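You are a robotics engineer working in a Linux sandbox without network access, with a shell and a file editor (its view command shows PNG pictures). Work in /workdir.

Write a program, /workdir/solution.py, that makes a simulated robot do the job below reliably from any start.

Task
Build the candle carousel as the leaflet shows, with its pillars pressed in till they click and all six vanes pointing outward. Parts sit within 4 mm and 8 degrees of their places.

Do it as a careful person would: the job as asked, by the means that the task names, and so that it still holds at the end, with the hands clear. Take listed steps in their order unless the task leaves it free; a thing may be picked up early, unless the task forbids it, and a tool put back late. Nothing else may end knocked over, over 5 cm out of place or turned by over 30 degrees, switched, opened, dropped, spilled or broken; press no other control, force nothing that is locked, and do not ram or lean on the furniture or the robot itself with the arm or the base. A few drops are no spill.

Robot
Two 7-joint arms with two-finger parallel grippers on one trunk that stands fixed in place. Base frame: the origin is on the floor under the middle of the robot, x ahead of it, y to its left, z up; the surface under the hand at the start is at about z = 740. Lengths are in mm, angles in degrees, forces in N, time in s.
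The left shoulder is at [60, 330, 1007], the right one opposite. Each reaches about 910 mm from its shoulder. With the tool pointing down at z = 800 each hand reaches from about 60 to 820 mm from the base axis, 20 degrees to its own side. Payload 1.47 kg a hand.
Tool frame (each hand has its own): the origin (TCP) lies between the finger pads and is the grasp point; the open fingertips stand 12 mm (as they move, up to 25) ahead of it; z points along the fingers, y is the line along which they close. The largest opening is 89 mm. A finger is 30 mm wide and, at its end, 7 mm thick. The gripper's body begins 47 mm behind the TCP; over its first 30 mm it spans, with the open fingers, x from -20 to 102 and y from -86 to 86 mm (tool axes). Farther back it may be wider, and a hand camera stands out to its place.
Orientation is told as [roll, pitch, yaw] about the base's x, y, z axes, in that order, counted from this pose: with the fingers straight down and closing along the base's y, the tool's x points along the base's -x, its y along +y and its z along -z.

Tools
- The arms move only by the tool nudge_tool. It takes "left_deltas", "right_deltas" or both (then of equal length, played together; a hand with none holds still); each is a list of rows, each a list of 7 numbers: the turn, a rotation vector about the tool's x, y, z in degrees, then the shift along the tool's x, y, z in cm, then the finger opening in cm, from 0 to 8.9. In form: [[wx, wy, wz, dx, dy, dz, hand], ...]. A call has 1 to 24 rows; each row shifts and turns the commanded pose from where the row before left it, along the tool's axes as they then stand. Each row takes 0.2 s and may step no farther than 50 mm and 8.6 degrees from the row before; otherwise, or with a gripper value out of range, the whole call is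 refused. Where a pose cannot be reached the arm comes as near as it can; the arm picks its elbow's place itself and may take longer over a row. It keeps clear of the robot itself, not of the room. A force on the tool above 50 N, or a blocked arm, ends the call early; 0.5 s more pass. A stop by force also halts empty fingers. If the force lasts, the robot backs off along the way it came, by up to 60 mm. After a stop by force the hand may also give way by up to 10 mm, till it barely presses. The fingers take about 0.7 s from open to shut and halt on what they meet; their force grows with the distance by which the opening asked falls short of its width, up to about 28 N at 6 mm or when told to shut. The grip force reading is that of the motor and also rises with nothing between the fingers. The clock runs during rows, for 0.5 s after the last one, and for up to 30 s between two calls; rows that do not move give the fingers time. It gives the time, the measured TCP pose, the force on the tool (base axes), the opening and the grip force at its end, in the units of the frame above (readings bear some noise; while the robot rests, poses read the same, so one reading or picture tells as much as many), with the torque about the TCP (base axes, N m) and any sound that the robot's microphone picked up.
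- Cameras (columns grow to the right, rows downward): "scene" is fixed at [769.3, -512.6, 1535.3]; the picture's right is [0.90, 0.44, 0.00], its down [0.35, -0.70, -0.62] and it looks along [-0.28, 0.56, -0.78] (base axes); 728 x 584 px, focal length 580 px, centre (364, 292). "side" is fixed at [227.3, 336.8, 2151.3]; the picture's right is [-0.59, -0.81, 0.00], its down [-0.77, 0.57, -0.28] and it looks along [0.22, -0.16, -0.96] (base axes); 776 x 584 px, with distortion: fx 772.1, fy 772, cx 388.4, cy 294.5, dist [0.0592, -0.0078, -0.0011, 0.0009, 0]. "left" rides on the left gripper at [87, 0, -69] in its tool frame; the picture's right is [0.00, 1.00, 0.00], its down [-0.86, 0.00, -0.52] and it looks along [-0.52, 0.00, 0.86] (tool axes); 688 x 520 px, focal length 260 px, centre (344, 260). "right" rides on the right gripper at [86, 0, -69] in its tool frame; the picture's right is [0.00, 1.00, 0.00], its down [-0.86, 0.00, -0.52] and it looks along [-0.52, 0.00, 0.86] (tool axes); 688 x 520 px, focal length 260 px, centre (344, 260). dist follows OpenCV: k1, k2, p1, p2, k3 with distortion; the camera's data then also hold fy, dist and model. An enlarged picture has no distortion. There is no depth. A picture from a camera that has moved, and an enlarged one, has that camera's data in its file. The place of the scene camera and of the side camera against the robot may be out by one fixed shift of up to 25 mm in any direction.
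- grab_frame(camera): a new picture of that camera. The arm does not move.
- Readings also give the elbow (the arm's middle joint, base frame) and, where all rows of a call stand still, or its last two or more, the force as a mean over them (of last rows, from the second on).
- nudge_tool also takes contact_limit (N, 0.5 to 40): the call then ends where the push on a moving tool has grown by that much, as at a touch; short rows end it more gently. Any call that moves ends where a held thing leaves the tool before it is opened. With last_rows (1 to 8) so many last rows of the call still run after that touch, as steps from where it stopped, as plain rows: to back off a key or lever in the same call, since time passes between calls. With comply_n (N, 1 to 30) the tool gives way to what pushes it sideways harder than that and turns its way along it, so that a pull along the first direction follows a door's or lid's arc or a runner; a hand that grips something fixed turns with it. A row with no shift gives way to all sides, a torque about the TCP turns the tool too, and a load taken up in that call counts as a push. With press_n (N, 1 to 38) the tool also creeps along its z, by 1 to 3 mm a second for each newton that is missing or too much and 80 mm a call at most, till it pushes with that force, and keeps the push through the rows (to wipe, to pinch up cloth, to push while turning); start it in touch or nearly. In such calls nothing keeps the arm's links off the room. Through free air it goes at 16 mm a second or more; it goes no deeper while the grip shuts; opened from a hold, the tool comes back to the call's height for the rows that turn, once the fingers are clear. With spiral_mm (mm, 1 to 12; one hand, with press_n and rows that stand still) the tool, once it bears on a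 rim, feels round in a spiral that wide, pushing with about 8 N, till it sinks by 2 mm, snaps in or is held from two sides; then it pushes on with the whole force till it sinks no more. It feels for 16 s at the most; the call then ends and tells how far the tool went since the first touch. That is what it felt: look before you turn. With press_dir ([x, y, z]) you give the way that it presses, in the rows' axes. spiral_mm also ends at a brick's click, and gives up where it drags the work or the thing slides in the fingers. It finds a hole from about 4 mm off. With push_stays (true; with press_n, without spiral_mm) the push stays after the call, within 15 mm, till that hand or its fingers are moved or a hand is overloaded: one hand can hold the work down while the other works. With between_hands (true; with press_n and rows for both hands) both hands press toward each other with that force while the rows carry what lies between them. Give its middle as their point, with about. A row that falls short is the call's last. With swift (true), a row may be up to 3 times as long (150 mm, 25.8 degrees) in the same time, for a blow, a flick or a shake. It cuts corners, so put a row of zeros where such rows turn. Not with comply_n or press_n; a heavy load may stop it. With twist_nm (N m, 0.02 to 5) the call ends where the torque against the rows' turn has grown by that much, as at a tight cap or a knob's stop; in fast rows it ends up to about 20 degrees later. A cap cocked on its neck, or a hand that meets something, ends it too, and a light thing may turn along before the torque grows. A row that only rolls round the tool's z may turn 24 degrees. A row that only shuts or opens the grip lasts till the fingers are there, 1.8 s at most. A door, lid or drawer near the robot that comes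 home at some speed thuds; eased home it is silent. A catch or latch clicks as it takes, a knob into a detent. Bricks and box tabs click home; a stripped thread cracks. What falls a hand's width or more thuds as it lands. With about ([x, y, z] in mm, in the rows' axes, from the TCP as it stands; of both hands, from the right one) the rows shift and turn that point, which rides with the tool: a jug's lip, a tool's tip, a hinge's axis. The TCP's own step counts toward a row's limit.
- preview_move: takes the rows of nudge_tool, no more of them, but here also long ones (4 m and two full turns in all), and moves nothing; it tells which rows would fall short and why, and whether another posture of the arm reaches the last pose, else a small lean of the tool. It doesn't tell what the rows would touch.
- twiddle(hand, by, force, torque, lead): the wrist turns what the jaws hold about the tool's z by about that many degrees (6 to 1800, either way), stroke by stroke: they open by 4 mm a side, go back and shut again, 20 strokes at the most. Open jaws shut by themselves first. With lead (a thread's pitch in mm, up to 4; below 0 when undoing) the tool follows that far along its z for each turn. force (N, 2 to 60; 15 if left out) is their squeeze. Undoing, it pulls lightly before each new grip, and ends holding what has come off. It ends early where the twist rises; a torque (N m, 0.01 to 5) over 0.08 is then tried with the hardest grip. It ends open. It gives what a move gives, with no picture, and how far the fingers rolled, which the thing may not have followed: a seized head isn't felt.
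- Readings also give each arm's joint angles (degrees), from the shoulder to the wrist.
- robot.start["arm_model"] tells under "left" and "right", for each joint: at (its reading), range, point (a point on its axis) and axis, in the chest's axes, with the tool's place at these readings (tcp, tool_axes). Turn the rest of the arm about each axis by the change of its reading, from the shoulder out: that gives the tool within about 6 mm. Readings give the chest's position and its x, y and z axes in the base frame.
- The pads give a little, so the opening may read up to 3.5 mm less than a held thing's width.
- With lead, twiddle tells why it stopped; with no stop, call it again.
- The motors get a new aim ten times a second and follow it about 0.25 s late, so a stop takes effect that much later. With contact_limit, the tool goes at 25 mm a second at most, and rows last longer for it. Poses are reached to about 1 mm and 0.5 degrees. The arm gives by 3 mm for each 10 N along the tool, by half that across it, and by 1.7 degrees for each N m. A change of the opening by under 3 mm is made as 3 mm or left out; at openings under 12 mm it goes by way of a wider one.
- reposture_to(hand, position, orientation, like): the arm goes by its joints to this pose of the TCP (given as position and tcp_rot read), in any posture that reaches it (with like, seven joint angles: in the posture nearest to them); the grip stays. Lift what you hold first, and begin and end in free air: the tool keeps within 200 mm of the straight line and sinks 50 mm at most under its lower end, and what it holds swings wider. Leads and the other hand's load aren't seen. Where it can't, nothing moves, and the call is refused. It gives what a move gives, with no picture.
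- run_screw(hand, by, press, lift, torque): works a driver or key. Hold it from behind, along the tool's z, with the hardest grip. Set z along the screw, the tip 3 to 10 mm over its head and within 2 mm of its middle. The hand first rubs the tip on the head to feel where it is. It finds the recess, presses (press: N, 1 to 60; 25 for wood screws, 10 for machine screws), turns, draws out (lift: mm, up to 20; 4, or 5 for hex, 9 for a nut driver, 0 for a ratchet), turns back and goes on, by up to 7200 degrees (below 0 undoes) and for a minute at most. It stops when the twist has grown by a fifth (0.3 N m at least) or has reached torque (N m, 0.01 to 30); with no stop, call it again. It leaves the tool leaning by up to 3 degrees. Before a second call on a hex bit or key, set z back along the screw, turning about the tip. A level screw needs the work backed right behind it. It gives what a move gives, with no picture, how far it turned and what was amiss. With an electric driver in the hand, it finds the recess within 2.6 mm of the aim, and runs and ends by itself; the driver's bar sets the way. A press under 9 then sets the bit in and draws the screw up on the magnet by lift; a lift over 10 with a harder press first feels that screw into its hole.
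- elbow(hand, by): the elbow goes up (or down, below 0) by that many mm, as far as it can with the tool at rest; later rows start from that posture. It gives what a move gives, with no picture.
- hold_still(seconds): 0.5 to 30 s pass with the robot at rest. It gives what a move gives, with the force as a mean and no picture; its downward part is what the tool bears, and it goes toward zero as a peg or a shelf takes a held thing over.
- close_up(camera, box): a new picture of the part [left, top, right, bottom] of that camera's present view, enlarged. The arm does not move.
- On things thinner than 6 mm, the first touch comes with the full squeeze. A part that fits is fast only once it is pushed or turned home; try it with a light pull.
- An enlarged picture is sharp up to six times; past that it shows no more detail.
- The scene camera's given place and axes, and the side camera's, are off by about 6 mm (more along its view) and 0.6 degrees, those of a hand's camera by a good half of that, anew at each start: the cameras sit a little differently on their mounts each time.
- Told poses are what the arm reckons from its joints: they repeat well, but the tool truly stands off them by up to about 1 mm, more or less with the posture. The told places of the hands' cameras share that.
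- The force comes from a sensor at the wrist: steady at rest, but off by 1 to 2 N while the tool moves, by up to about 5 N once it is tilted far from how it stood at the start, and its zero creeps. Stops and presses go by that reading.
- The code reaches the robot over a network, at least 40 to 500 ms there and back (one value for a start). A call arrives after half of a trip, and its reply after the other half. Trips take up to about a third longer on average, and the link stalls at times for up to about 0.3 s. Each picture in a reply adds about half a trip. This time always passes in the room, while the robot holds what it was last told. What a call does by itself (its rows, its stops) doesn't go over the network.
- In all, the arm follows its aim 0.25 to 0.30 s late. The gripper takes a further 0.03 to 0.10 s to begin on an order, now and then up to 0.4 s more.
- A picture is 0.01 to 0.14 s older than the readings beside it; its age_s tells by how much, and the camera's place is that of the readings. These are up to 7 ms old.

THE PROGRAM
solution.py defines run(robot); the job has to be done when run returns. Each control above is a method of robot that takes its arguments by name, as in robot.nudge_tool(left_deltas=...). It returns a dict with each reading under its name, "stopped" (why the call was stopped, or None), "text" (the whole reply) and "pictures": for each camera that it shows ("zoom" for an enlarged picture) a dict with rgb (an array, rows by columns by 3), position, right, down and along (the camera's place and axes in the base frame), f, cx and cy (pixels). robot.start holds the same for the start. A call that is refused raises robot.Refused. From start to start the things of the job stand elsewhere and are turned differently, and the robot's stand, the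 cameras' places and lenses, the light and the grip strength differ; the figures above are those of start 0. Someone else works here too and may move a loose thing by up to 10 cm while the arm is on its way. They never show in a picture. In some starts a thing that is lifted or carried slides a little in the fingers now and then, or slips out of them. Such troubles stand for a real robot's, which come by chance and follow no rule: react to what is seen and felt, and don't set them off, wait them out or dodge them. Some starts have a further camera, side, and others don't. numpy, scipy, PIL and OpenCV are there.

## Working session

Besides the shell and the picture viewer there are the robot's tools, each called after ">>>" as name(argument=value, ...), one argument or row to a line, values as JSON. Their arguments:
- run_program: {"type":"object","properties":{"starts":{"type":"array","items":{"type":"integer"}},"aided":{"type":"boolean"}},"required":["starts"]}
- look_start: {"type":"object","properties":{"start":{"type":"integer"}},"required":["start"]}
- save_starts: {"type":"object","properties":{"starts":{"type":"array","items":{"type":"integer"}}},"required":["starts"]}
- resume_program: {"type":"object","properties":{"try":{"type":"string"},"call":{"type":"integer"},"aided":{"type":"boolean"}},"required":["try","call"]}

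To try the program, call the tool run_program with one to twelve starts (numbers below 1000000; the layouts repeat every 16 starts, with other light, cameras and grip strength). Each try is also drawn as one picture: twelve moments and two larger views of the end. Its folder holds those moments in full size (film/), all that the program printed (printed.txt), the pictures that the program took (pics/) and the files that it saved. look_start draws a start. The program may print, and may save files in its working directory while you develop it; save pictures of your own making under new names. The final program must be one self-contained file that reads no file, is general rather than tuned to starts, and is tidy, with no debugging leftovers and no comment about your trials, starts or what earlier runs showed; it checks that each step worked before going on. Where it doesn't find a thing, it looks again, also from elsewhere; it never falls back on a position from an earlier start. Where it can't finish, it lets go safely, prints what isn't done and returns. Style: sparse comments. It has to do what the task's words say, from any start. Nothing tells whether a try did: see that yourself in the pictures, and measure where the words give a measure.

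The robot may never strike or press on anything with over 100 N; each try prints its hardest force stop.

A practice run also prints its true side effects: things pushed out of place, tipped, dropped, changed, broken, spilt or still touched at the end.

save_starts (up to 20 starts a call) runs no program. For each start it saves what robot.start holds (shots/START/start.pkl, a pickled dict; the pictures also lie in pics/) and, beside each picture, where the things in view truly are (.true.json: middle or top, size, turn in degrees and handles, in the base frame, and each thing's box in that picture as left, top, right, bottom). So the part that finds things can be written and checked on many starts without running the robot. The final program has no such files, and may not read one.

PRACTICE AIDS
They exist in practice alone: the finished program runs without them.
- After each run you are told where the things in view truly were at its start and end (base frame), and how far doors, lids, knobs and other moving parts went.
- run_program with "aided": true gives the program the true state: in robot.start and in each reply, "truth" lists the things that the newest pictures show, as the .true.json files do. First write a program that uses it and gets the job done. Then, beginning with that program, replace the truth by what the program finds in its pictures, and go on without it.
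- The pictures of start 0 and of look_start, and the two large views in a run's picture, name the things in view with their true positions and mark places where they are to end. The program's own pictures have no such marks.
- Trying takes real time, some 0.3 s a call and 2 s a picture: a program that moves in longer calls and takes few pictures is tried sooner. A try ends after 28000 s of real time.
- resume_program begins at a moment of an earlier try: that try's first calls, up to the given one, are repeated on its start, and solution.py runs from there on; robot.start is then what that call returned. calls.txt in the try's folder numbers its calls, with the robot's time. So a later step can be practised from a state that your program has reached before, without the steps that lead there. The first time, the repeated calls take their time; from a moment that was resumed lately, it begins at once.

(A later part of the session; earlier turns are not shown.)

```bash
                world.things.append(thing)
        if not world.all(BASE):
            raise Setback("the base was not seen")
        self.base = world.all(BASE)[0]
        return pictures

    def survey(self, shift=0.0):
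        """Finds the base, the boards and the leaflet, calibrates the cameras on the base and finds the parts."""
        world = self.world
        world.things = []
        wide, close, areas = self.overview(shift), [], []
        boards = sorted(world.all(BOARD), key=lambda board: -board.middle[1])
        unknown = [Thing(CLUTTER, board.pose) for board in boards]
        world.things += unknown
        for arm, own, board in zip(self.arms, wide, boards + [None] * 2):
            close += self.views(self.base.pose[:3, 3], 230, 120, 5, arm, varied=True)
            if board:
                areas.append((board.middle, [own] + self.views(board.middle, 430, 235, 3)))
        world.things = world.standing(*unknown)
        calibrate(self.base, close, world)
        self.height = self.base.pose[2, 3]
        everything = [picture for _, pictures in areas for picture in pictures]
        world.low, world.high = Plan(wide + everything, world.table).bounds()
        for thing in world.all(BOARD, LEAFLET):
            fit([thing], everything, world, (10, 10, 0.1), (0.01, 0.01, 4), 10)
        for picture in everything:
            register(picture, world.all(BASE, BOARD), world)
        for shape in (PLATE, TURNTABLE, HUB, CANDLE, TOADSTOOL, PILLAR, VANE):
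            for centre, pictures in areas[::-1] if shape in (PILLAR, VANE) else areas:
                if self.lacking(shape):
                    Search(shape, pictures, world).find(self.lacking(shape), centre[:2], 320)

    def lacking(self, shape):
        return sum(len(step.seats) for step in STEPS if step.shape is shape) - len(self.world.all(shape))

    def hunt(self, shape, near=None):
        """Looks for lacking parts, first round the place where one was last seen and then all over the table."""
        world = self.world
        spots = grid(world.low[0] + np.array([140, 400]), np.linspace(world.low[1] + 170, world.high[1] - 150, 4), [world.table])
        spots = sorted(spots, key=lambda spot: norm(spot - (self.base.middle if near is None else near)))
        for i, spot in enumerate(spots if near is None else [np.r_[near[:2], world.table + BOARD_TOP]] * 2 + spots):
            if self.lacking(shape):
                close = near is not None and i == 0
                pictures = self.views(spot, 330 if close else 430, 160 if close else 240, 2 if close else 3)
                for picture in pictures:
                    register(picture, world.all(BASE, BOARD), world)
                if pictures:
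                    Search(shape, pictures, world).find(self.lacking(shape), spot[:2], 260, 0.6)

    def follow_carousel(self, pictures):
        """Brings the base and all that sits on it into line with the pictures; says whether they were found there."""
        world, base = self.world, self.base
        base.pose = upright((*base.pose[:2, 3], self.height), heading(base.pose[:3, 0]))
        rotors = [t for t in world.all(TURNTABLE, HUB) if t.parent]
        for rotor in rotors:
            rotor.seat = upright(STEP_OF[rotor.shape].seats[0][:3, 3], heading(rotor.seat[:3, 0]))
        world.arrange(base)
        before = base.pose
        fixed = [t for t in world.family(base) if t.parent not in rotors]
        quality = refit(fixed, pictures, world, (1.5, 1.5, 0.6), (0.15, 0.15, 1.0), base.pose, 0.55, 4)
        debug("carousel", quality, (inv(before) @ base.pose)[:3, 3], rotvec((inv(before) @ base.pose)[:3, :3]))
        if quality < 0.35:
            base.pose = before
        world.arrange(base)
        for rotor in rotors if quality >= 0.35 else ():
            before = rotor.pose
            align_holes(rotor, pictures, world)
            world.arrange(rotor)
            q = fit(world.family(rotor), pictures, world, 0.6, (1.0, 1.0, 3.0), 2.0, rotor.pose)
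            debug(rotor.shape.name, q, (inv(before) @ rotor.pose)[:3, 3], rotvec((inv(before) @ rotor.pose)[:3, :3]))
            rotor.seat = inv(base.pose) @ rotor.pose
        return quality >= 0.35

    def find_carousel(self, arm):
        """Looks for the base afresh from high above where it stood."""
        world, base, camera = self.world, self.base, self.cameras[arm]
        pictures = []
        for _ in range(2):
            camera.go_to_view(base.pose[:3, 3], 430, pictures)
            pictures.append(camera.snap(base.middle + polar(230, np.arange(0, 360, 30.0))))
        things, world.things = world.things, world.all(BOARD)
        found = Plan(pictures, self.height).place(BASE, world)
        world.things = things
        if found.quality > 1:
            base.pose = upright((*found.pose[:2, 3], self.height), heading(base.pose[:3, 0]))
            world.arrange(base)
            align_holes(base, pictures, world, 9)
            world.arrange(base)
            refit(world.family(base), pictures, world, (4, 4, 0.3), (0.05, 0.05, 10), base.pose)
        if not self.follow_carousel(pictures):
            raise Setback("the base was not found again")

    def follow_held(self, arm, picture, on_rim=False):
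        """Measures how the part lies in the fingers."""
        part = arm.held
        frame = pose(arm.tool[:3, :3], apply(part.pose, inv(arm.hold)[:3, 3]) + arm.tool[:3, 2] * (tip(arm.width) - 8))
        if on_rim:
            quality = refit([part], [picture], self.world, (2, 2, 0.15), (1, 1, 1), pose(p=part.pose[:3, 3]))
        else:
            quality = refit([part], [picture], self.world, (1.2, 0.35, 1.2), (0.7, 2.5, 1.0), frame, tries=12)
        change = inv(frame) @ part.pose @ inv(arm.tool @ arm.hold) @ frame
        debug("held", quality, change[:3, 3], rotvec(change[:3, :3]))
        if quality > 0.45:
            arm.hold = inv(arm.tool) @ part.pose
        part.pose = arm.tool @ arm.hold
        return quality > 0.45
EOF
cat >> src/85_steps.py <<'EOF'
STEP_OF = {step.shape: step for step in STEPS}
EOF
cat >> src/20_parts.py <<'EOF'

CLUTTER = Shape("things on a board", [block((-150, 150), (-150, 150), (0, 160), WOOD)], (), 2, 20.0, SEATED, 0)
EOF
tail -4 src/20_parts.py | cut -c1-100; cat >> src/50_arm.py <<'EOF'

    def park(self):
        if max(apart(self.tool, self.home)) > 12:
            self.travel(self.home)
EOF
cat > src/90_job.py <<'EOF'


# ---------------------------------------------------------------- the job

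class Job:
    SEARCH = [(1.6, 0), (-1.6, 0), (0, 1.6), (0, -1.6), (3.2, 0), (-3.2, 0)]

    def __init__(self, robot):
        self.world = World()
        self.arms = [Arm(robot, side, self.world) for side in ("left", "right")]
        self.arms[0].other, self.arms[1].other = self.arms[::-1]
        self.eyes, self.clicked = Eyes(self.arms, self.world), set()

    def free_seats(self, step):
        parent, taken = self.world.all(step.parent)[0], [t.seat[:3, 3] for t in self.world.all(step.shape) if t.parent]
        return parent, [seat for seat in step.seats if all(norm(seat[:3, 3] - at) > 15 for at in taken)]

    def plan(self, step):
        """The most awkward part goes first, while there is most room; easy parts take the awkward seats."""
        parent, seats = self.free_seats(step)
        parts = [t for t in self.world.all(step.shape) if not t.parent]
        picks = {part: [Costs(arm, part) for arm in self.arms] for part in parts}
        places = [[Costs(arm, parts[0], parent.pose @ seat, step.depth + 14) for arm in self.arms] for seat in seats]
        strains = [min(20, *(costs.values.min() for costs in pair)) for pair in places]
        routes = {}
        for part in parts:
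            best = NO_ROUTE
            for seat, pair, strain in zip(seats, places, strains):
                for pick, place in zip(picks[part], pair):
                    route = direct(pick, place, min(best.cost + 0.5 * strain, 25))
                    best = cheapest([best, route._replace(cost=route.cost - 0.5 * strain, seat=seat)])
            routes[part] = best
        for part in sorted(parts, key=lambda t: -routes[t].cost):
            others = [t for t in parts if routes[t].cost < routes[part].cost and norm(t.middle - part.middle) < 55]
            if others:
                continue
            for i in np.argsort(strains)[:3]:
                for pick, place in zip(picks[part], places[i][::-1]) if routes[part].cost > 13 + 2 * i * 0 else ():
                    routes[part] = cheapest([routes[part], handover(pick.usable(30), place, self.world)._replace(seat=seats[i])])
                if routes[part].cost < 20:
                    break
            if routes[part].first:
                return part, routes[part]
        part = min(parts, key=lambda t: routes[t].cost)
        if not routes[part].first:
            raise Setback("no way to grasp a %s" % step.shape.name)
        return part, routes[part]

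    def close_on(self, arm, part, grasp):
        """Comes to the part along the fingers and shuts them on it."""
        goal = part.pose @ grasp.tool
        reply = arm.glide(backed(goal, 28), backed(goal, 7), goal, step=(5, 4, 1.2), contact_limit=4.0)
        short = norm(arm.tool[:3, 3] - goal[:3, 3])
        debug("close", bool(reply["stopped"]), short)
        if reply["stopped"] and short > 2.5:
            arm.glide(backed(arm.tool, HOVER - min(short, 30)), step=10)
            raise Setback("the fingers met something on their way to the %s" % part.shape.name)
        if reply["stopped"]:
            arm.glide(backed(arm.tool, 1.5))
        opening = arm.opening
        arm.fingers(0)
        debug("width", arm.width, arm.force)
        if not -1.5 < arm.width - grasp.width < 3.5:
            arm.fingers(opening)
            arm.glide(backed(arm.tool, HOVER), step=10)
            raise Setback("the fingers did not shut well on the %s" % part.shape.name)
        off = inv(goal) @ arm.tool
        arm.hold = inv(grasp.tool @ pose(turn(Y, rotvec(off[:3, :3])[1]), off[:3, 3] * (1, 0, 1)))
        arm.held, arm.grasp, part.hand = part, grasp, arm

    def let_go(self, arm, back=HOVER):
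        part, arm.held = arm.held, None
        if part.hand is arm:
            part.hand = None
        arm.fingers(opening_for(arm.grasp.width, True))
        arm.glide(backed(arm.tool, 16), backed(arm.tool, back), step=(4, 20))

    def pick(self, part, grasp):
        arm, world = grasp.arm, self.world
        arm.other.park()
        arm.opening = float(opening_for(grasp.width))
        arm.travel(backed(part.pose @ grasp.tool, HOVER))
        picture, before = self.eyes.snap(arm, part, border=30), part.pose
        quality = refit([part], [picture], world, (2, 2, 0.5), (1.2, 1.2, 3))
        debug("pick", part.shape.name, quality, part.pose[:3, 3] - before[:3, 3], rotvec(part.pose[:3, :3] @ before[:3, :3].T))
        if quality < 0.55:
            raise Missing(part, "the %s is no longer where it was" % part.shape.name)
        for board in world.all(BOARD):
            fit([board], [picture], world, (1, 1, 0.1), (0.01, 0.01, 0.2), 2.0, pose(p=part.middle))
        if world.gaps(backed(part.pose @ grasp.tool, APPROACH), arm.opening, world.standing(part)).min() < -1:
            raise Setback("there is less room at the %s than it seemed" % part.shape.name)
        self.close_on(arm, part, grasp)
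        arm.glide(shifted(arm.tool, 18 * Z), shifted(arm.tool, 32 * Z), step=(4, 10))

    def pass_on(self, route):
        giver, taker = route.first.arm, route.second.arm
        part = giver.held
        giver.travel(route.meeting @ inv(giver.hold))
        self.eyes.follow_held(giver, self.eyes.snap(giver, part))
        taker.opening = float(opening_for(route.second.width))
        taker.travel(backed(part.pose @ route.second.tool, 110))
        giver.settle()
        taker.glide(backed(part.pose @ route.second.tool, HOVER), step=15)
        try:
            before = part.pose
            quality = refit([part], [self.eyes.snap(taker, part)], self.world, 1.5, 2.5)
            debug("take", quality, part.pose[:3, 3] - before[:3, 3], rotvec(part.pose[:3, :3] @ before[:3, :3].T))
            if quality < 0.45:
                raise Setback("the %s was not made out in the other hand" % part.shape.name)
            self.close_on(taker, part, route.second)
        except Setback:
            taker.glide(backed(taker.tool, 70), step=15)
            raise
        self.let_go(giver, 110)
        taker.settle()

    def seating(self, arm, step, parent, seats):
        """The cheapest of the seats for the part as it is held, turned about its axis as its shape allows."""
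        grasps = grasps_of(step.shape)
        options = (np.array(seats)[:, None] @ upright(np.zeros(3), np.arange(0, grasps.tools.shape[1], grasps.period / 2 if grasps.period == 1 < grasps.tools.shape[1] else grasps.period) * 15.0)).reshape(-1, 4, 4)
        tools = parent.pose @ options @ inv(arm.hold)
        cost = strain_of(arm, tools, apply(parent.pose @ options, step.shape.middle))
        ok = np.isfinite(cost)
        if ok.any():
            cost[ok] += crowding_of(arm, tools[ok], opening_for(arm.grasp.width, True), self.world.standing(), step.depth + 14)
        return Route(cost.min() + 0.3 * arm.grasp.width ** -1, seat=options[cost.argmin()])

    def deliver(self, step, planned):
        """Seats the part that a hand holds, by way of the other hand if that is better."""
        parent, seats = self.free_seats(step)
        for passes in range(3):
            arm = next(arm for arm in self.arms if arm.held)
            own = cheapest([self.seating(arm, step, parent, seats)] + [
                route._replace(cost=route.cost - 4) for route in [self.seating(arm, step, parent, [planned])] if planned is not None])
            debug("seating", arm.side, own.cost)
            if own.cost > 9 and passes < 2:
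                held = [Grasp(arm, inv(arm.hold), arm.grasp.width, 0.0)]
                other = NO_ROUTE
                for seat in sorted(seats, key=lambda seat: seat is not planned)[:3]:
                    if other.cost > 14:
                        other = cheapest([other, handover(held, Costs(arm.other, arm.held, parent.pose @ seat, step.depth + 14), self.world)._replace(seat=seat)])
                debug("handover", other.cost)
                if other.cost < own.cost:
                    self.pass_on(other)
                    planned = other.seat
                    continue
            if own.seat is None:
                raise Setback("no way to seat the %s as it is held" % step.shape.name)
            arm.other.park()
            return self.insert(arm, step, parent, own.seat)

    def insert(self, arm, step, parent, seat):
        part, eyes, world = arm.held, self.eyes, self.world

        def tool_at(height, offset=np.zeros(3)):
            at = parent.pose @ seat @ pose(p=height * Z)
            if step.shape in (PLATE, HUB):
                top = apply(world.all(TURNTABLE)[0].pose, 145 * Z)
                offset = offset + (top - at[:3, 3]) * (1, 1, 0) * (height > step.depth / 2 or step.shape is HUB)
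            return shifted(at @ inv(arm.hold), offset)

        def look(on_rim=False):
            picture = eyes.snap(arm, part, *(world.family(parent) if parent.shape is BASE else [parent]))
            if not eyes.follow_carousel([picture]):
                eyes.find_carousel(arm)
                raise Setback("the base has been moved")
            if not eyes.follow_held(arm, picture, on_rim):
                raise Setback("the %s was not made out in the hand" % step.shape.name)

        def height():
            return (inv(parent.pose @ seat) @ part.pose)[2, 3]

        to_camera = unit((apply(tool_at(0), (87, 0, -69)) - (parent.pose @ seat)[:3, 3]) * (1, 1, 0))
        peek = {PLATE: 65, HUB: 45}.get(step.shape, 0)
        sides = [a * to_camera + b * np.cross(Z, to_camera) for a, b in self.SEARCH]
        hover = next((t for t in (tool_at(step.depth + 14, -to_camera * peek * share) for share in (1, 0.6, 0.3))
                      if np.isfinite(arm.kin.best(t[None])[0][0])), tool_at(step.depth + 14))
        arm.travel(hover)
        look()
        if max(apart(tool_at(step.depth + 14), arm.tool)) > 5:
            arm.glide(tool_at(step.depth + 14), step=12)
            if not peek:
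                look()
        offset, rim = np.zeros(3), 12.0 if step.shape is PLATE else step.depth
        above = step.depth
        for attempt in range(len(sides) + 2):
            arm.glide(tool_at(above + 4, offset), step=4)
            arm.settle()
            way = [tool_at(h, offset) for h in (above + 2.5, above - 4, min(above - 4, rim + 3), -3.5)]
            reply = arm.glide(*way, step=(1.5, 1, 2.5, 1), contact_limit=3.0)
            debug("down", attempt, bool(reply["stopped"]), height(), arm.force, (inv(parent.pose @ seat) @ part.pose)[:2, 3])
            if 2 < height() < 0.55 * rim:
                arm.glide(tool_at(-2, offset), step=0.7, contact_limit=6.0)
                debug("on", height(), arm.force)
            if height() < 0.55 * rim:
                break
            above = rim if height() < rim + 8 else step.depth
            if attempt == 0:
                arm.hold = inv(arm.tool) @ shifted(part.pose, np.clip(above - 0.5 - height(), -6, 6) * Z)
                part.pose = arm.tool @ arm.hold
                look(on_rim=True)
            else:
                offset = sides[(attempt - 1) % len(sides)]
            arm.glide(shifted(arm.tool, 4 * Z), step=4)
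        else:
            arm.glide(shifted(arm.tool, (step.depth + 14 - height()) * Z), step=5)
            raise Setback("the %s did not go in" % step.shape.name)
        self.let_go(arm)
        part.parent, part.seat = parent, seat
        world.arrange(parent)
        self.check(part, [eyes.snap(arm, part, parent)])

    def check(self, part, pictures):
        """Makes sure that a part sits in its seat."""
        self.eyes.follow_carousel(pictures)
        seat = part.pose
        quality = refit([part], pictures, self.world, (0.6, 0.6, 2.5), (2.5, 2.5, 2.5), seat, 0.6, 4)
        off = inv(seat) @ part.pose
        debug("check", quality, off[:3, 3], rotvec(off[:3, :3]))
        part.pose = seat

    def press(self, part, force):
        """Presses on the top of a part with shut fingers; says whether it clicked."""
        top = apply(part.pose, part.shape.corners[:, 2].max() * Z)
        tools = tool_pose([[*top, *polar(lean, a)[:2], yaw] for lean in (0, 8, 15) for a in range(0, 360, 45 if lean else 360) for yaw in range(0, 360, 20)])
        tools, options = backed(tools, tip(0)), []
        for arm in self.arms:
            cost = strain_of(arm, tools, top, 12.0 * 2.9) + (between(tools[:, :3, 2], -Z) / 9) ** 2 + apart(tools, arm.tool)[0] / 200 + apart(tools, arm.tool)[1] / 90
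            some = np.argsort(cost)[:25]
            cost = cost[some] + crowding_of(arm, tools[some], 2.0, self.world.standing(part), 25.0)
            options.append((cost.min(), arm, tools[some[cost.argmin()]]))
        cost, arm, tool = min(options, key=lambda option: option[0])
        if np.isinf(cost):
            raise Setback("no way to press on the %s" % part.shape.name)
        arm.other.park()
        arm.opening = 0.0
        arm.travel(shifted(tool, 25 * Z))
        if not self.eyes.follow_carousel([self.eyes.snap(arm, *self.world.family(self.eyes.base))]):
            self.eyes.find_carousel(arm)
            raise Setback("the base has been moved")
        tool = shifted(tool, apply(part.pose, part.shape.corners[:, 2].max() * Z) - top)
        replies = [arm.glide(shifted(tool, 9 * Z), shifted(tool, -3 * Z), step=(4, 1), contact_limit=3.0)]
        debug("touch", bool(replies[0]["stopped"]), arm.tool[2, 3] - tool[2, 3])
        for push in (0.6 * force, force) if replies[0]["stopped"] else ():
            if not any("snap" in str(reply.get("heard")) for reply in replies):
                replies.append(arm.nudge(arm.rows(np.array([arm.tool] * 9)), press_n=push, press_dir=(-arm.tool[2, :3]).tolist()))
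                debug("press", push, replies[-1].get("heard"), replies[-1]["stopped"], arm.tool[2, 3] - tool[2, 3], arm.force)
        arm.glide(shifted(arm.tool, 35 * Z), step=8)
        return any("snap" in str(reply.get("heard")) for reply in replies)

    def advance(self, step):
        """Does the next thing that the step still needs; says whether there was any."""
        world = self.world
        if any(arm.held for arm in self.arms):
            self.deliver(step, None)
        elif self.free_seats(step)[1]:
            if self.eyes.lacking(step.shape):
                self.eyes.hunt(step.shape, self.last_seen)
            if all(t.parent for t in world.all(step.shape)):
                raise Setback("a %s was not found" % step.shape.name)
            part, route = self.plan(step)
            debug("PLAN", step.shape.name, route.first.arm.side, route.cost, route.first.width, coordinates(part.pose @ route.first.tool).round(), bool(route.second))
            self.pick(part, route.first)
            self.deliver(step, route.seat)
        elif step.shape is PILLAR and not self.clicked.issuperset(world.all(PILLAR)):
            pillar = next(t for t in world.all(PILLAR) if t not in self.clicked)
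            if not self.press(pillar, 37.0):
                raise Setback("a pillar did not click")
            self.clicked.add(pillar)
        else:
            return False
        return True

    def build(self):
        self.last_seen = None
        self.eyes.survey()
        for step in STEPS:
            setbacks = 0
            while setbacks < 4:
                try:
                    if not self.advance(step):
                        break
                except Setback as trouble:
                    print(trouble)
                    setbacks += 1
                    if isinstance(trouble, Missing):
                        self.world.things.remove(trouble.part)
                        self.last_seen = trouble.part.middle
            else:
                return
        for arm in self.arms:
            arm.park()
EOF
python - <<'EOF'
s=open('/workdir/src/10_geom.py').read()
s=s.replace('''class Dropped(Setback):
    def __init__(self, part):
        super().__init__("the %s slipped out of the fingers" % part.shape.name)
        self.part = part
''','''class Missing(Setback):
    """A part is not where it was thought to be."""

    def __init__(self, part, why):
        super().__init__(why)
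        self.part = part
''')
open('/workdir/src/10_geom.py','w').write(s)
s=open('/workdir/src/50_arm.py').read()
s=s.replace("raise Dropped(lost)",'raise Missing(lost, "the %s slipped out of the fingers" % lost.shape.name)').replace('print("unwind", ','debug("unwind", ')
open('/workdir/src/50_arm.py','w').write(s)
s=open('/workdir/src/60_picture.py').read()
s=s.replace("except Dropped:","except Missing:")
open('/workdir/src/60_picture.py','w').write(s)
s=open('/workdir/src/90_job.py').read()
s=s.replace('''            own = cheapest([self.seating(arm, step, parent, seats)] + [
                route._replace(cost=route.cost - 4) for route in [self.seating(arm, step, parent, [planned])] if planned is not None])
''','''            own = NO_ROUTE if planned is None else self.seating(arm, step, parent, [planned])
            if own.cost > 9:
                own = cheapest([self.seating(arm, step, parent, seats)])
''').replace("cost.min() + 0.3 * arm.grasp.width ** -1","cost.min()").replace(" + 2 * i * 0","").replace("strain_of(arm, tools, top, 12.0 * 2.9)","strain_of(arm, tools, top)")
s=s.replace('''        grasps = grasps_of(step.shape)
        options = (np.array(seats)[:, None] @ upright(np.zeros(3), np.arange(0, grasps.tools.shape[1], grasps.period / 2 if grasps.period == 1 < grasps.tools.shape[1] else grasps.period) * 15.0)).reshape(-1, 4, 4)
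''','''        twists = upright(np.zeros(3), np.arange(0, 360, {VANE: 360, PLATE: 90}.get(step.shape, 7.5)))
        options = (np.array(seats)[:, None] @ twists).reshape(-1, 4, 4)
''')
open('/workdir/src/90_job.py','w').write(s)
EOF
cat > dev/rec.py <<'EOF'


import pickle, time, traceback
np.set_printoptions(suppress=True, precision=1, linewidth=200)
SHOTS, LINES, JOB, LOG = [], [], [], []
_init = Picture.__init__
def _rec(self, shot, arm):
    _init(self, shot, arm)
    self.n = len(SHOTS)
    SHOTS.append(dict(shot={k: v for k, v in shot.items() if k != "rgb"}, side=arm.side, tool=arm.tool, width=arm.width, tag="", other=(arm.other.tool, arm.other.width), before=state(), lens=arm.lens, tint=arm.tint))
Picture.__init__ = _rec
def state():
    if not JOB: return None
    th = JOB[0].world.things
    return [(t.shape.name, t.pose, th.index(t.parent) if t.parent in th else None, t.seat, t.hand and t.hand.side) for t in th]
def debug(*a):
    clock = next((e[2]["clock"] for e in LOG[::-1] if "clock" in e[2]), 0)
    LINES.append("%6.1f c%d p%d " % (clock, len(LOG), len(SHOTS) - 1) + " ".join("%.2f" % x if isinstance(x, (float, np.floating)) else str(x) for x in a))
    if SHOTS: SHOTS[-1]["after"] = state()
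_print = print
def print(*a):
    debug("!!", *a); _print(LINES[-1])

class Log:
    def __init__(s, robot):
        s.r, s.start, s.Refused = robot, robot.start, robot.Refused
    def __getattr__(s, n):
        f = getattr(s.r, n)
        def g(**kw):
            r = f(**kw)
            LOG.append((n, kw, {k: v for k, v in r.items() if k not in ("pictures", "truth") and (k != "text" or n == "preview_move")}, r.get("truth") if r.get("pictures") else None))
            if r.get("heard"): debug("heard", r["heard"])
            if r.get("stopped") and "as was asked" not in r["stopped"]: debug("STOP", r["stopped"][:90])
            return r
        return g
_jinit = Job.__init__
def _job(self, robot):
    _jinit(self, robot); JOB.append(self)
Job.__init__ = _job
def run(robot):
    try: main(Log(robot))
    except Exception: _print(traceback.format_exc()[-1200:])
    finally:
        _print("cpu %.0f calls %d pics %d" % (time.process_time(), len(LOG), len(SHOTS)))
        open("debug.txt", "w").write("\n".join(LINES) + "\n")
        w = JOB[0].world
        pickle.dump(dict(shots=SHOTS, log=LOG, end=state(), bounds=(w.low, w.high), lens={a.side: a.lens for a in JOB[0].arms}, start={k: v for k, v in robot.start.items() if k != "pictures"}), open("rec.pkl", "wb"))
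def main(robot):
    Job(robot).build()
EOF
cat > dev/nodebug.py <<'EOF'


def debug(*a): pass
EOF
sed -i 's#cat src/\*.py > dev/sol.py#cat src/*.py dev/nodebug.py > dev/sol.py#' build.sh; ./build.sh dev/rec.py; cd dev; cat > t10.py <<'EOF'
from data import *
from multiprocessing import Pool
def one(s):
    R,w0,arms,pics=setup(s); by={x.name:x for x in (*NAME,BASE,BOARD,LEAFLET)}
    class Rb: start=R['start']
    job=Job(Rb); w=job.world; w.low,w.high=w0.low,w0.high
    w.things=[Thing(by[n],p) for n,p in pickle.load(open('found%d.pkl'%s,'rb'))]; line='%d'%s
    for st in STEPS:
        t0=time.time(); line+='\n   %s'%st.shape.name[:5]
        for _ in st.seats:
            try: p,r=job.plan(st)
            except Setback as e: line+=' | NONE '+str([round(between(t.pose[:3,2],Z)) for t in w.all(st.shape) if not t.parent]); break
            g=r.first; line+=' | t%d %s%.1f w%d l%d'%(between(p.pose[:3,2],Z),g.arm.side[0],r.cost,g.width,between((p.pose@g.tool)[:3,2],-Z))+('>%d'%r.second.width if r.second else '')
            p.parent,p.seat=w.all(st.parent)[0],r.seat; w.arrange(p.parent)
        line+=' %.0fs'%(time.time()-t0)
    return line
if __name__=='__main__':
    with Pool(2) as P:
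        for l in P.imap(one,[int(a) for a in sys.argv[1:]] or range(16)): print(l,flush=True)
EOF
export OPENBLAS_NUM_THREADS=1; time timeout 500 python t10.py 4 6 12 13
```

```text
BOARD = Shape("board", [block((-140, 140), (-135, 135), (0, BOARD_TOP), WOOD)], (), 2, 4.0, SEATED, 
LEAFLET = Shape("leaflet", [Piece(grid((0, 304), (-215, 215), (-3, 0)) @ turn(Y, -60.0).T, PAPER)], 

CLUTTER = Shape("things on a board", [block((-150, 150), (-150, 150), (0, 160), WOOD)], (), 2, 20.0,
4
   turnt | t0 l1.0 w5 l6 0s
   toads | t0 l3.0 w24 l14 | t1 r2.7 w24 l15 | NONE [78] 29s
   pilla | t0 r1.7 w16 l7 | t0 r1.4 w16 l6 | t0 r1.4 w16 l0 | t0 r1.4 w16 l0 4s
   top p | t0 l1.0 w24 l6 0s
   candl | t0 l1.2 w13 l15 | t1 l1.2 w13 l14 | t0 r5.3 w13 l30 | t0 r4.7 w13 l7 76s
   hub | t0 l1.2 w18 l6 0s
   vane | t30 r6.7 w12 l7 | t31 r6.5 w12 l1 | t1 r1.8 w12 l1 | t0 r6.9 w12 l22 | t1 r7.0 w12 l31 | t0 r6.8 w12 l29 11s
6
   turnt | t0 l0.9 w5 l0 1s
   toads | t1 l3.7 w24 l13 | t0 r3.0 w24 l14 | t0 r3.3 w24 l15 11s
   pilla | t0 r1.3 w16 l0 | t0 r1.3 w16 l0 | t0 r1.4 w16 l6 | t0 r1.3 w16 l0 6s
   top p | t0 l0.8 w24 l0 0s
   candl | t0 l1.9 w13 l0 | t0 l1.9 w13 l0 | t1 l0.9 w13 l5 | t0 l1.2 w13 l14 11s
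   hub | t1 l0.8 w18 l1 0s
   vane | t90 r12.0 w2 l29>12 | t1 r3.1 w12 l1 | t88 l17.9 w12 l66 | t1 r6.6 w12 l28 | t1 l6.0 w12 l15 | t0 r7.3 w12 l22 18s
12
   turnt | t0 l0.9 w5 l0 0s
   toads | t179 l16.9 w15 l29>24 | t0 l2.9 w24 l15 | NONE [81] 10s
   pilla | t0 l1.7 w16 l15 | t0 l1.5 w16 l6 | t0 r1.4 w16 l6 | t0 r1.4 w16 l6 5s
   top p | t0 l0.8 w24 l0 0s
   candl | t0 l1.9 w13 l0 | t0 l1.9 w13 l0 | t0 l0.9 w13 l6 | t0 l1.7 w13 l6 10s
   hub | t0 l0.8 w18 l0 0s
   vane | t86 r19.3 w12 l8>2 | t87 r14.4 w12 l64 | t0 l2.7 w12 l0 | t2 l6.0 w12 l21 | t0 l5.8 w12 l14 | t0 l6.2 w12 l22 14s
13
   turnt | t0 l0.9 w5 l0 0s
   toads | t0 l2.9 w24 l14 | t1 l3.0 w24 l13 | t0 l5.0 w24 l6 10s
   pilla | t0 r1.8 w16 l15 | t0 r1.5 w16 l7 | t0 r2.2 w16 l15 | t0 r4.2 w16 l29 9s
   top p | t0 l0.8 w24 l0 0s
   candl | t0 l1.2 w13 l14 | t0 l1.3 w13 l6 | t1 l1.7 w13 l5 | t1 l4.2 w13 l6 26s
   hub | t0 l0.8 w18 l0 0s
   vane | t88 r14.3 w12 l65 | t29 r7.3 w12 l6 | t0 r6.3 w12 l29 | t1 l6.0 w12 l21 | t2 l8.8 w12 l14 | t29 r7.8 w12 l40 14s
real	2m28.176s
user	4m26.660s
sys	0m1.374s
```

```bash
cd /workdir && ls && wc -l src/*.py dev/rec.py && cat build.sh dev/rec.py
```

```text
build.sh
dev
mont.py
pics
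runs
shots
solution.py
src
start0
truths.py
v
   143 src/10_geom.py
   145 src/20_parts.py
   118 src/30_kin.py
    79 src/40_world.py
   171 src/50_arm.py
   151 src/60_picture.py
   158 src/70_fit.py
   169 src/75_search.py
   238 src/80_grasps.py
    16 src/85_steps.py
   147 src/88_eyes.py
   293 src/90_job.py
    49 dev/rec.py
  1877 total
#!/bin/bash
# build.sh [extra dev file]: concatenates src/*.py (+ dev file) into solution.py
cd /workdir; cat src/*.py $@ > solution.py; cat src/*.py dev/nodebug.py > dev/sol.py


import pickle, time, traceback
np.set_printoptions(suppress=True, precision=1, linewidth=200)
SHOTS, LINES, JOB, LOG = [], [], [], []
_init = Picture.__init__
def _rec(self, shot, arm):
    _init(self, shot, arm)
    self.n = len(SHOTS)
    SHOTS.append(dict(shot={k: v for k, v in shot.items() if k != "rgb"}, side=arm.side, tool=arm.tool, width=arm.width, tag="", other=(arm.other.tool, arm.other.width), before=state(), lens=arm.lens, tint=arm.tint))
Picture.__init__ = _rec
def state():
    if not JOB: return None
    th = JOB[0].world.things
    return [(t.shape.name, t.pose, th.index(t.parent) if t.parent in th else None, t.seat, t.hand and t.hand.side) for t in th]
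def debug(*a):
    clock = next((e[2]["clock"] for e in LOG[::-1] if "clock" in e[2]), 0)
    LINES.append("%6.1f c%d p%d " % (clock, len(LOG), len(SHOTS) - 1) + " ".join("%.2f" % x if isinstance(x, (float, np.floating)) else str(x) for x in a))
    if SHOTS: SHOTS[-1]["after"] = state()
_print = print
def print(*a):
    debug("!!", *a); _print(LINES[-1])

class Log:
    def __init__(s, robot):
        s.r, s.start, s.Refused = robot, robot.start, robot.Refused
    def __getattr__(s, n):
        f = getattr(s.r, n)
        def g(**kw):
            r = f(**kw)
            LOG.append((n, kw, {k: v for k, v in r.items() if k not in ("pictures", "truth") and (k != "text" or n == "preview_move")}, r.get("truth") if r.get("pictures") else None))
            if r.get("heard"): debug("heard", r["heard"])
            if r.get("stopped") and "as was asked" not in r["stopped"]: debug("STOP", r["stopped"][:90])
            return r
        return g
_jinit = Job.__init__
def _job(self, robot):
    _jinit(self, robot); JOB.append(self)
Job.__init__ = _job
def run(robot):
    try: main(Log(robot))
    except Exception: _print(traceback.format_exc()[-1200:])
    finally:
        _print("cpu %.0f calls %d pics %d" % (time.process_time(), len(LOG), len(SHOTS)))
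        open("debug.txt", "w").write("\n".join(LINES) + "\n")
        w = JOB[0].world
        pickle.dump(dict(shots=SHOTS, log=LOG, end=state(), bounds=(w.low, w.high), lens={a.side: a.lens for a in JOB[0].arms}, start={k: v for k, v in robot.start.items() if k != "pictures"}), open("rec.pkl", "wb"))
def main(robot):
    Job(robot).build()
```

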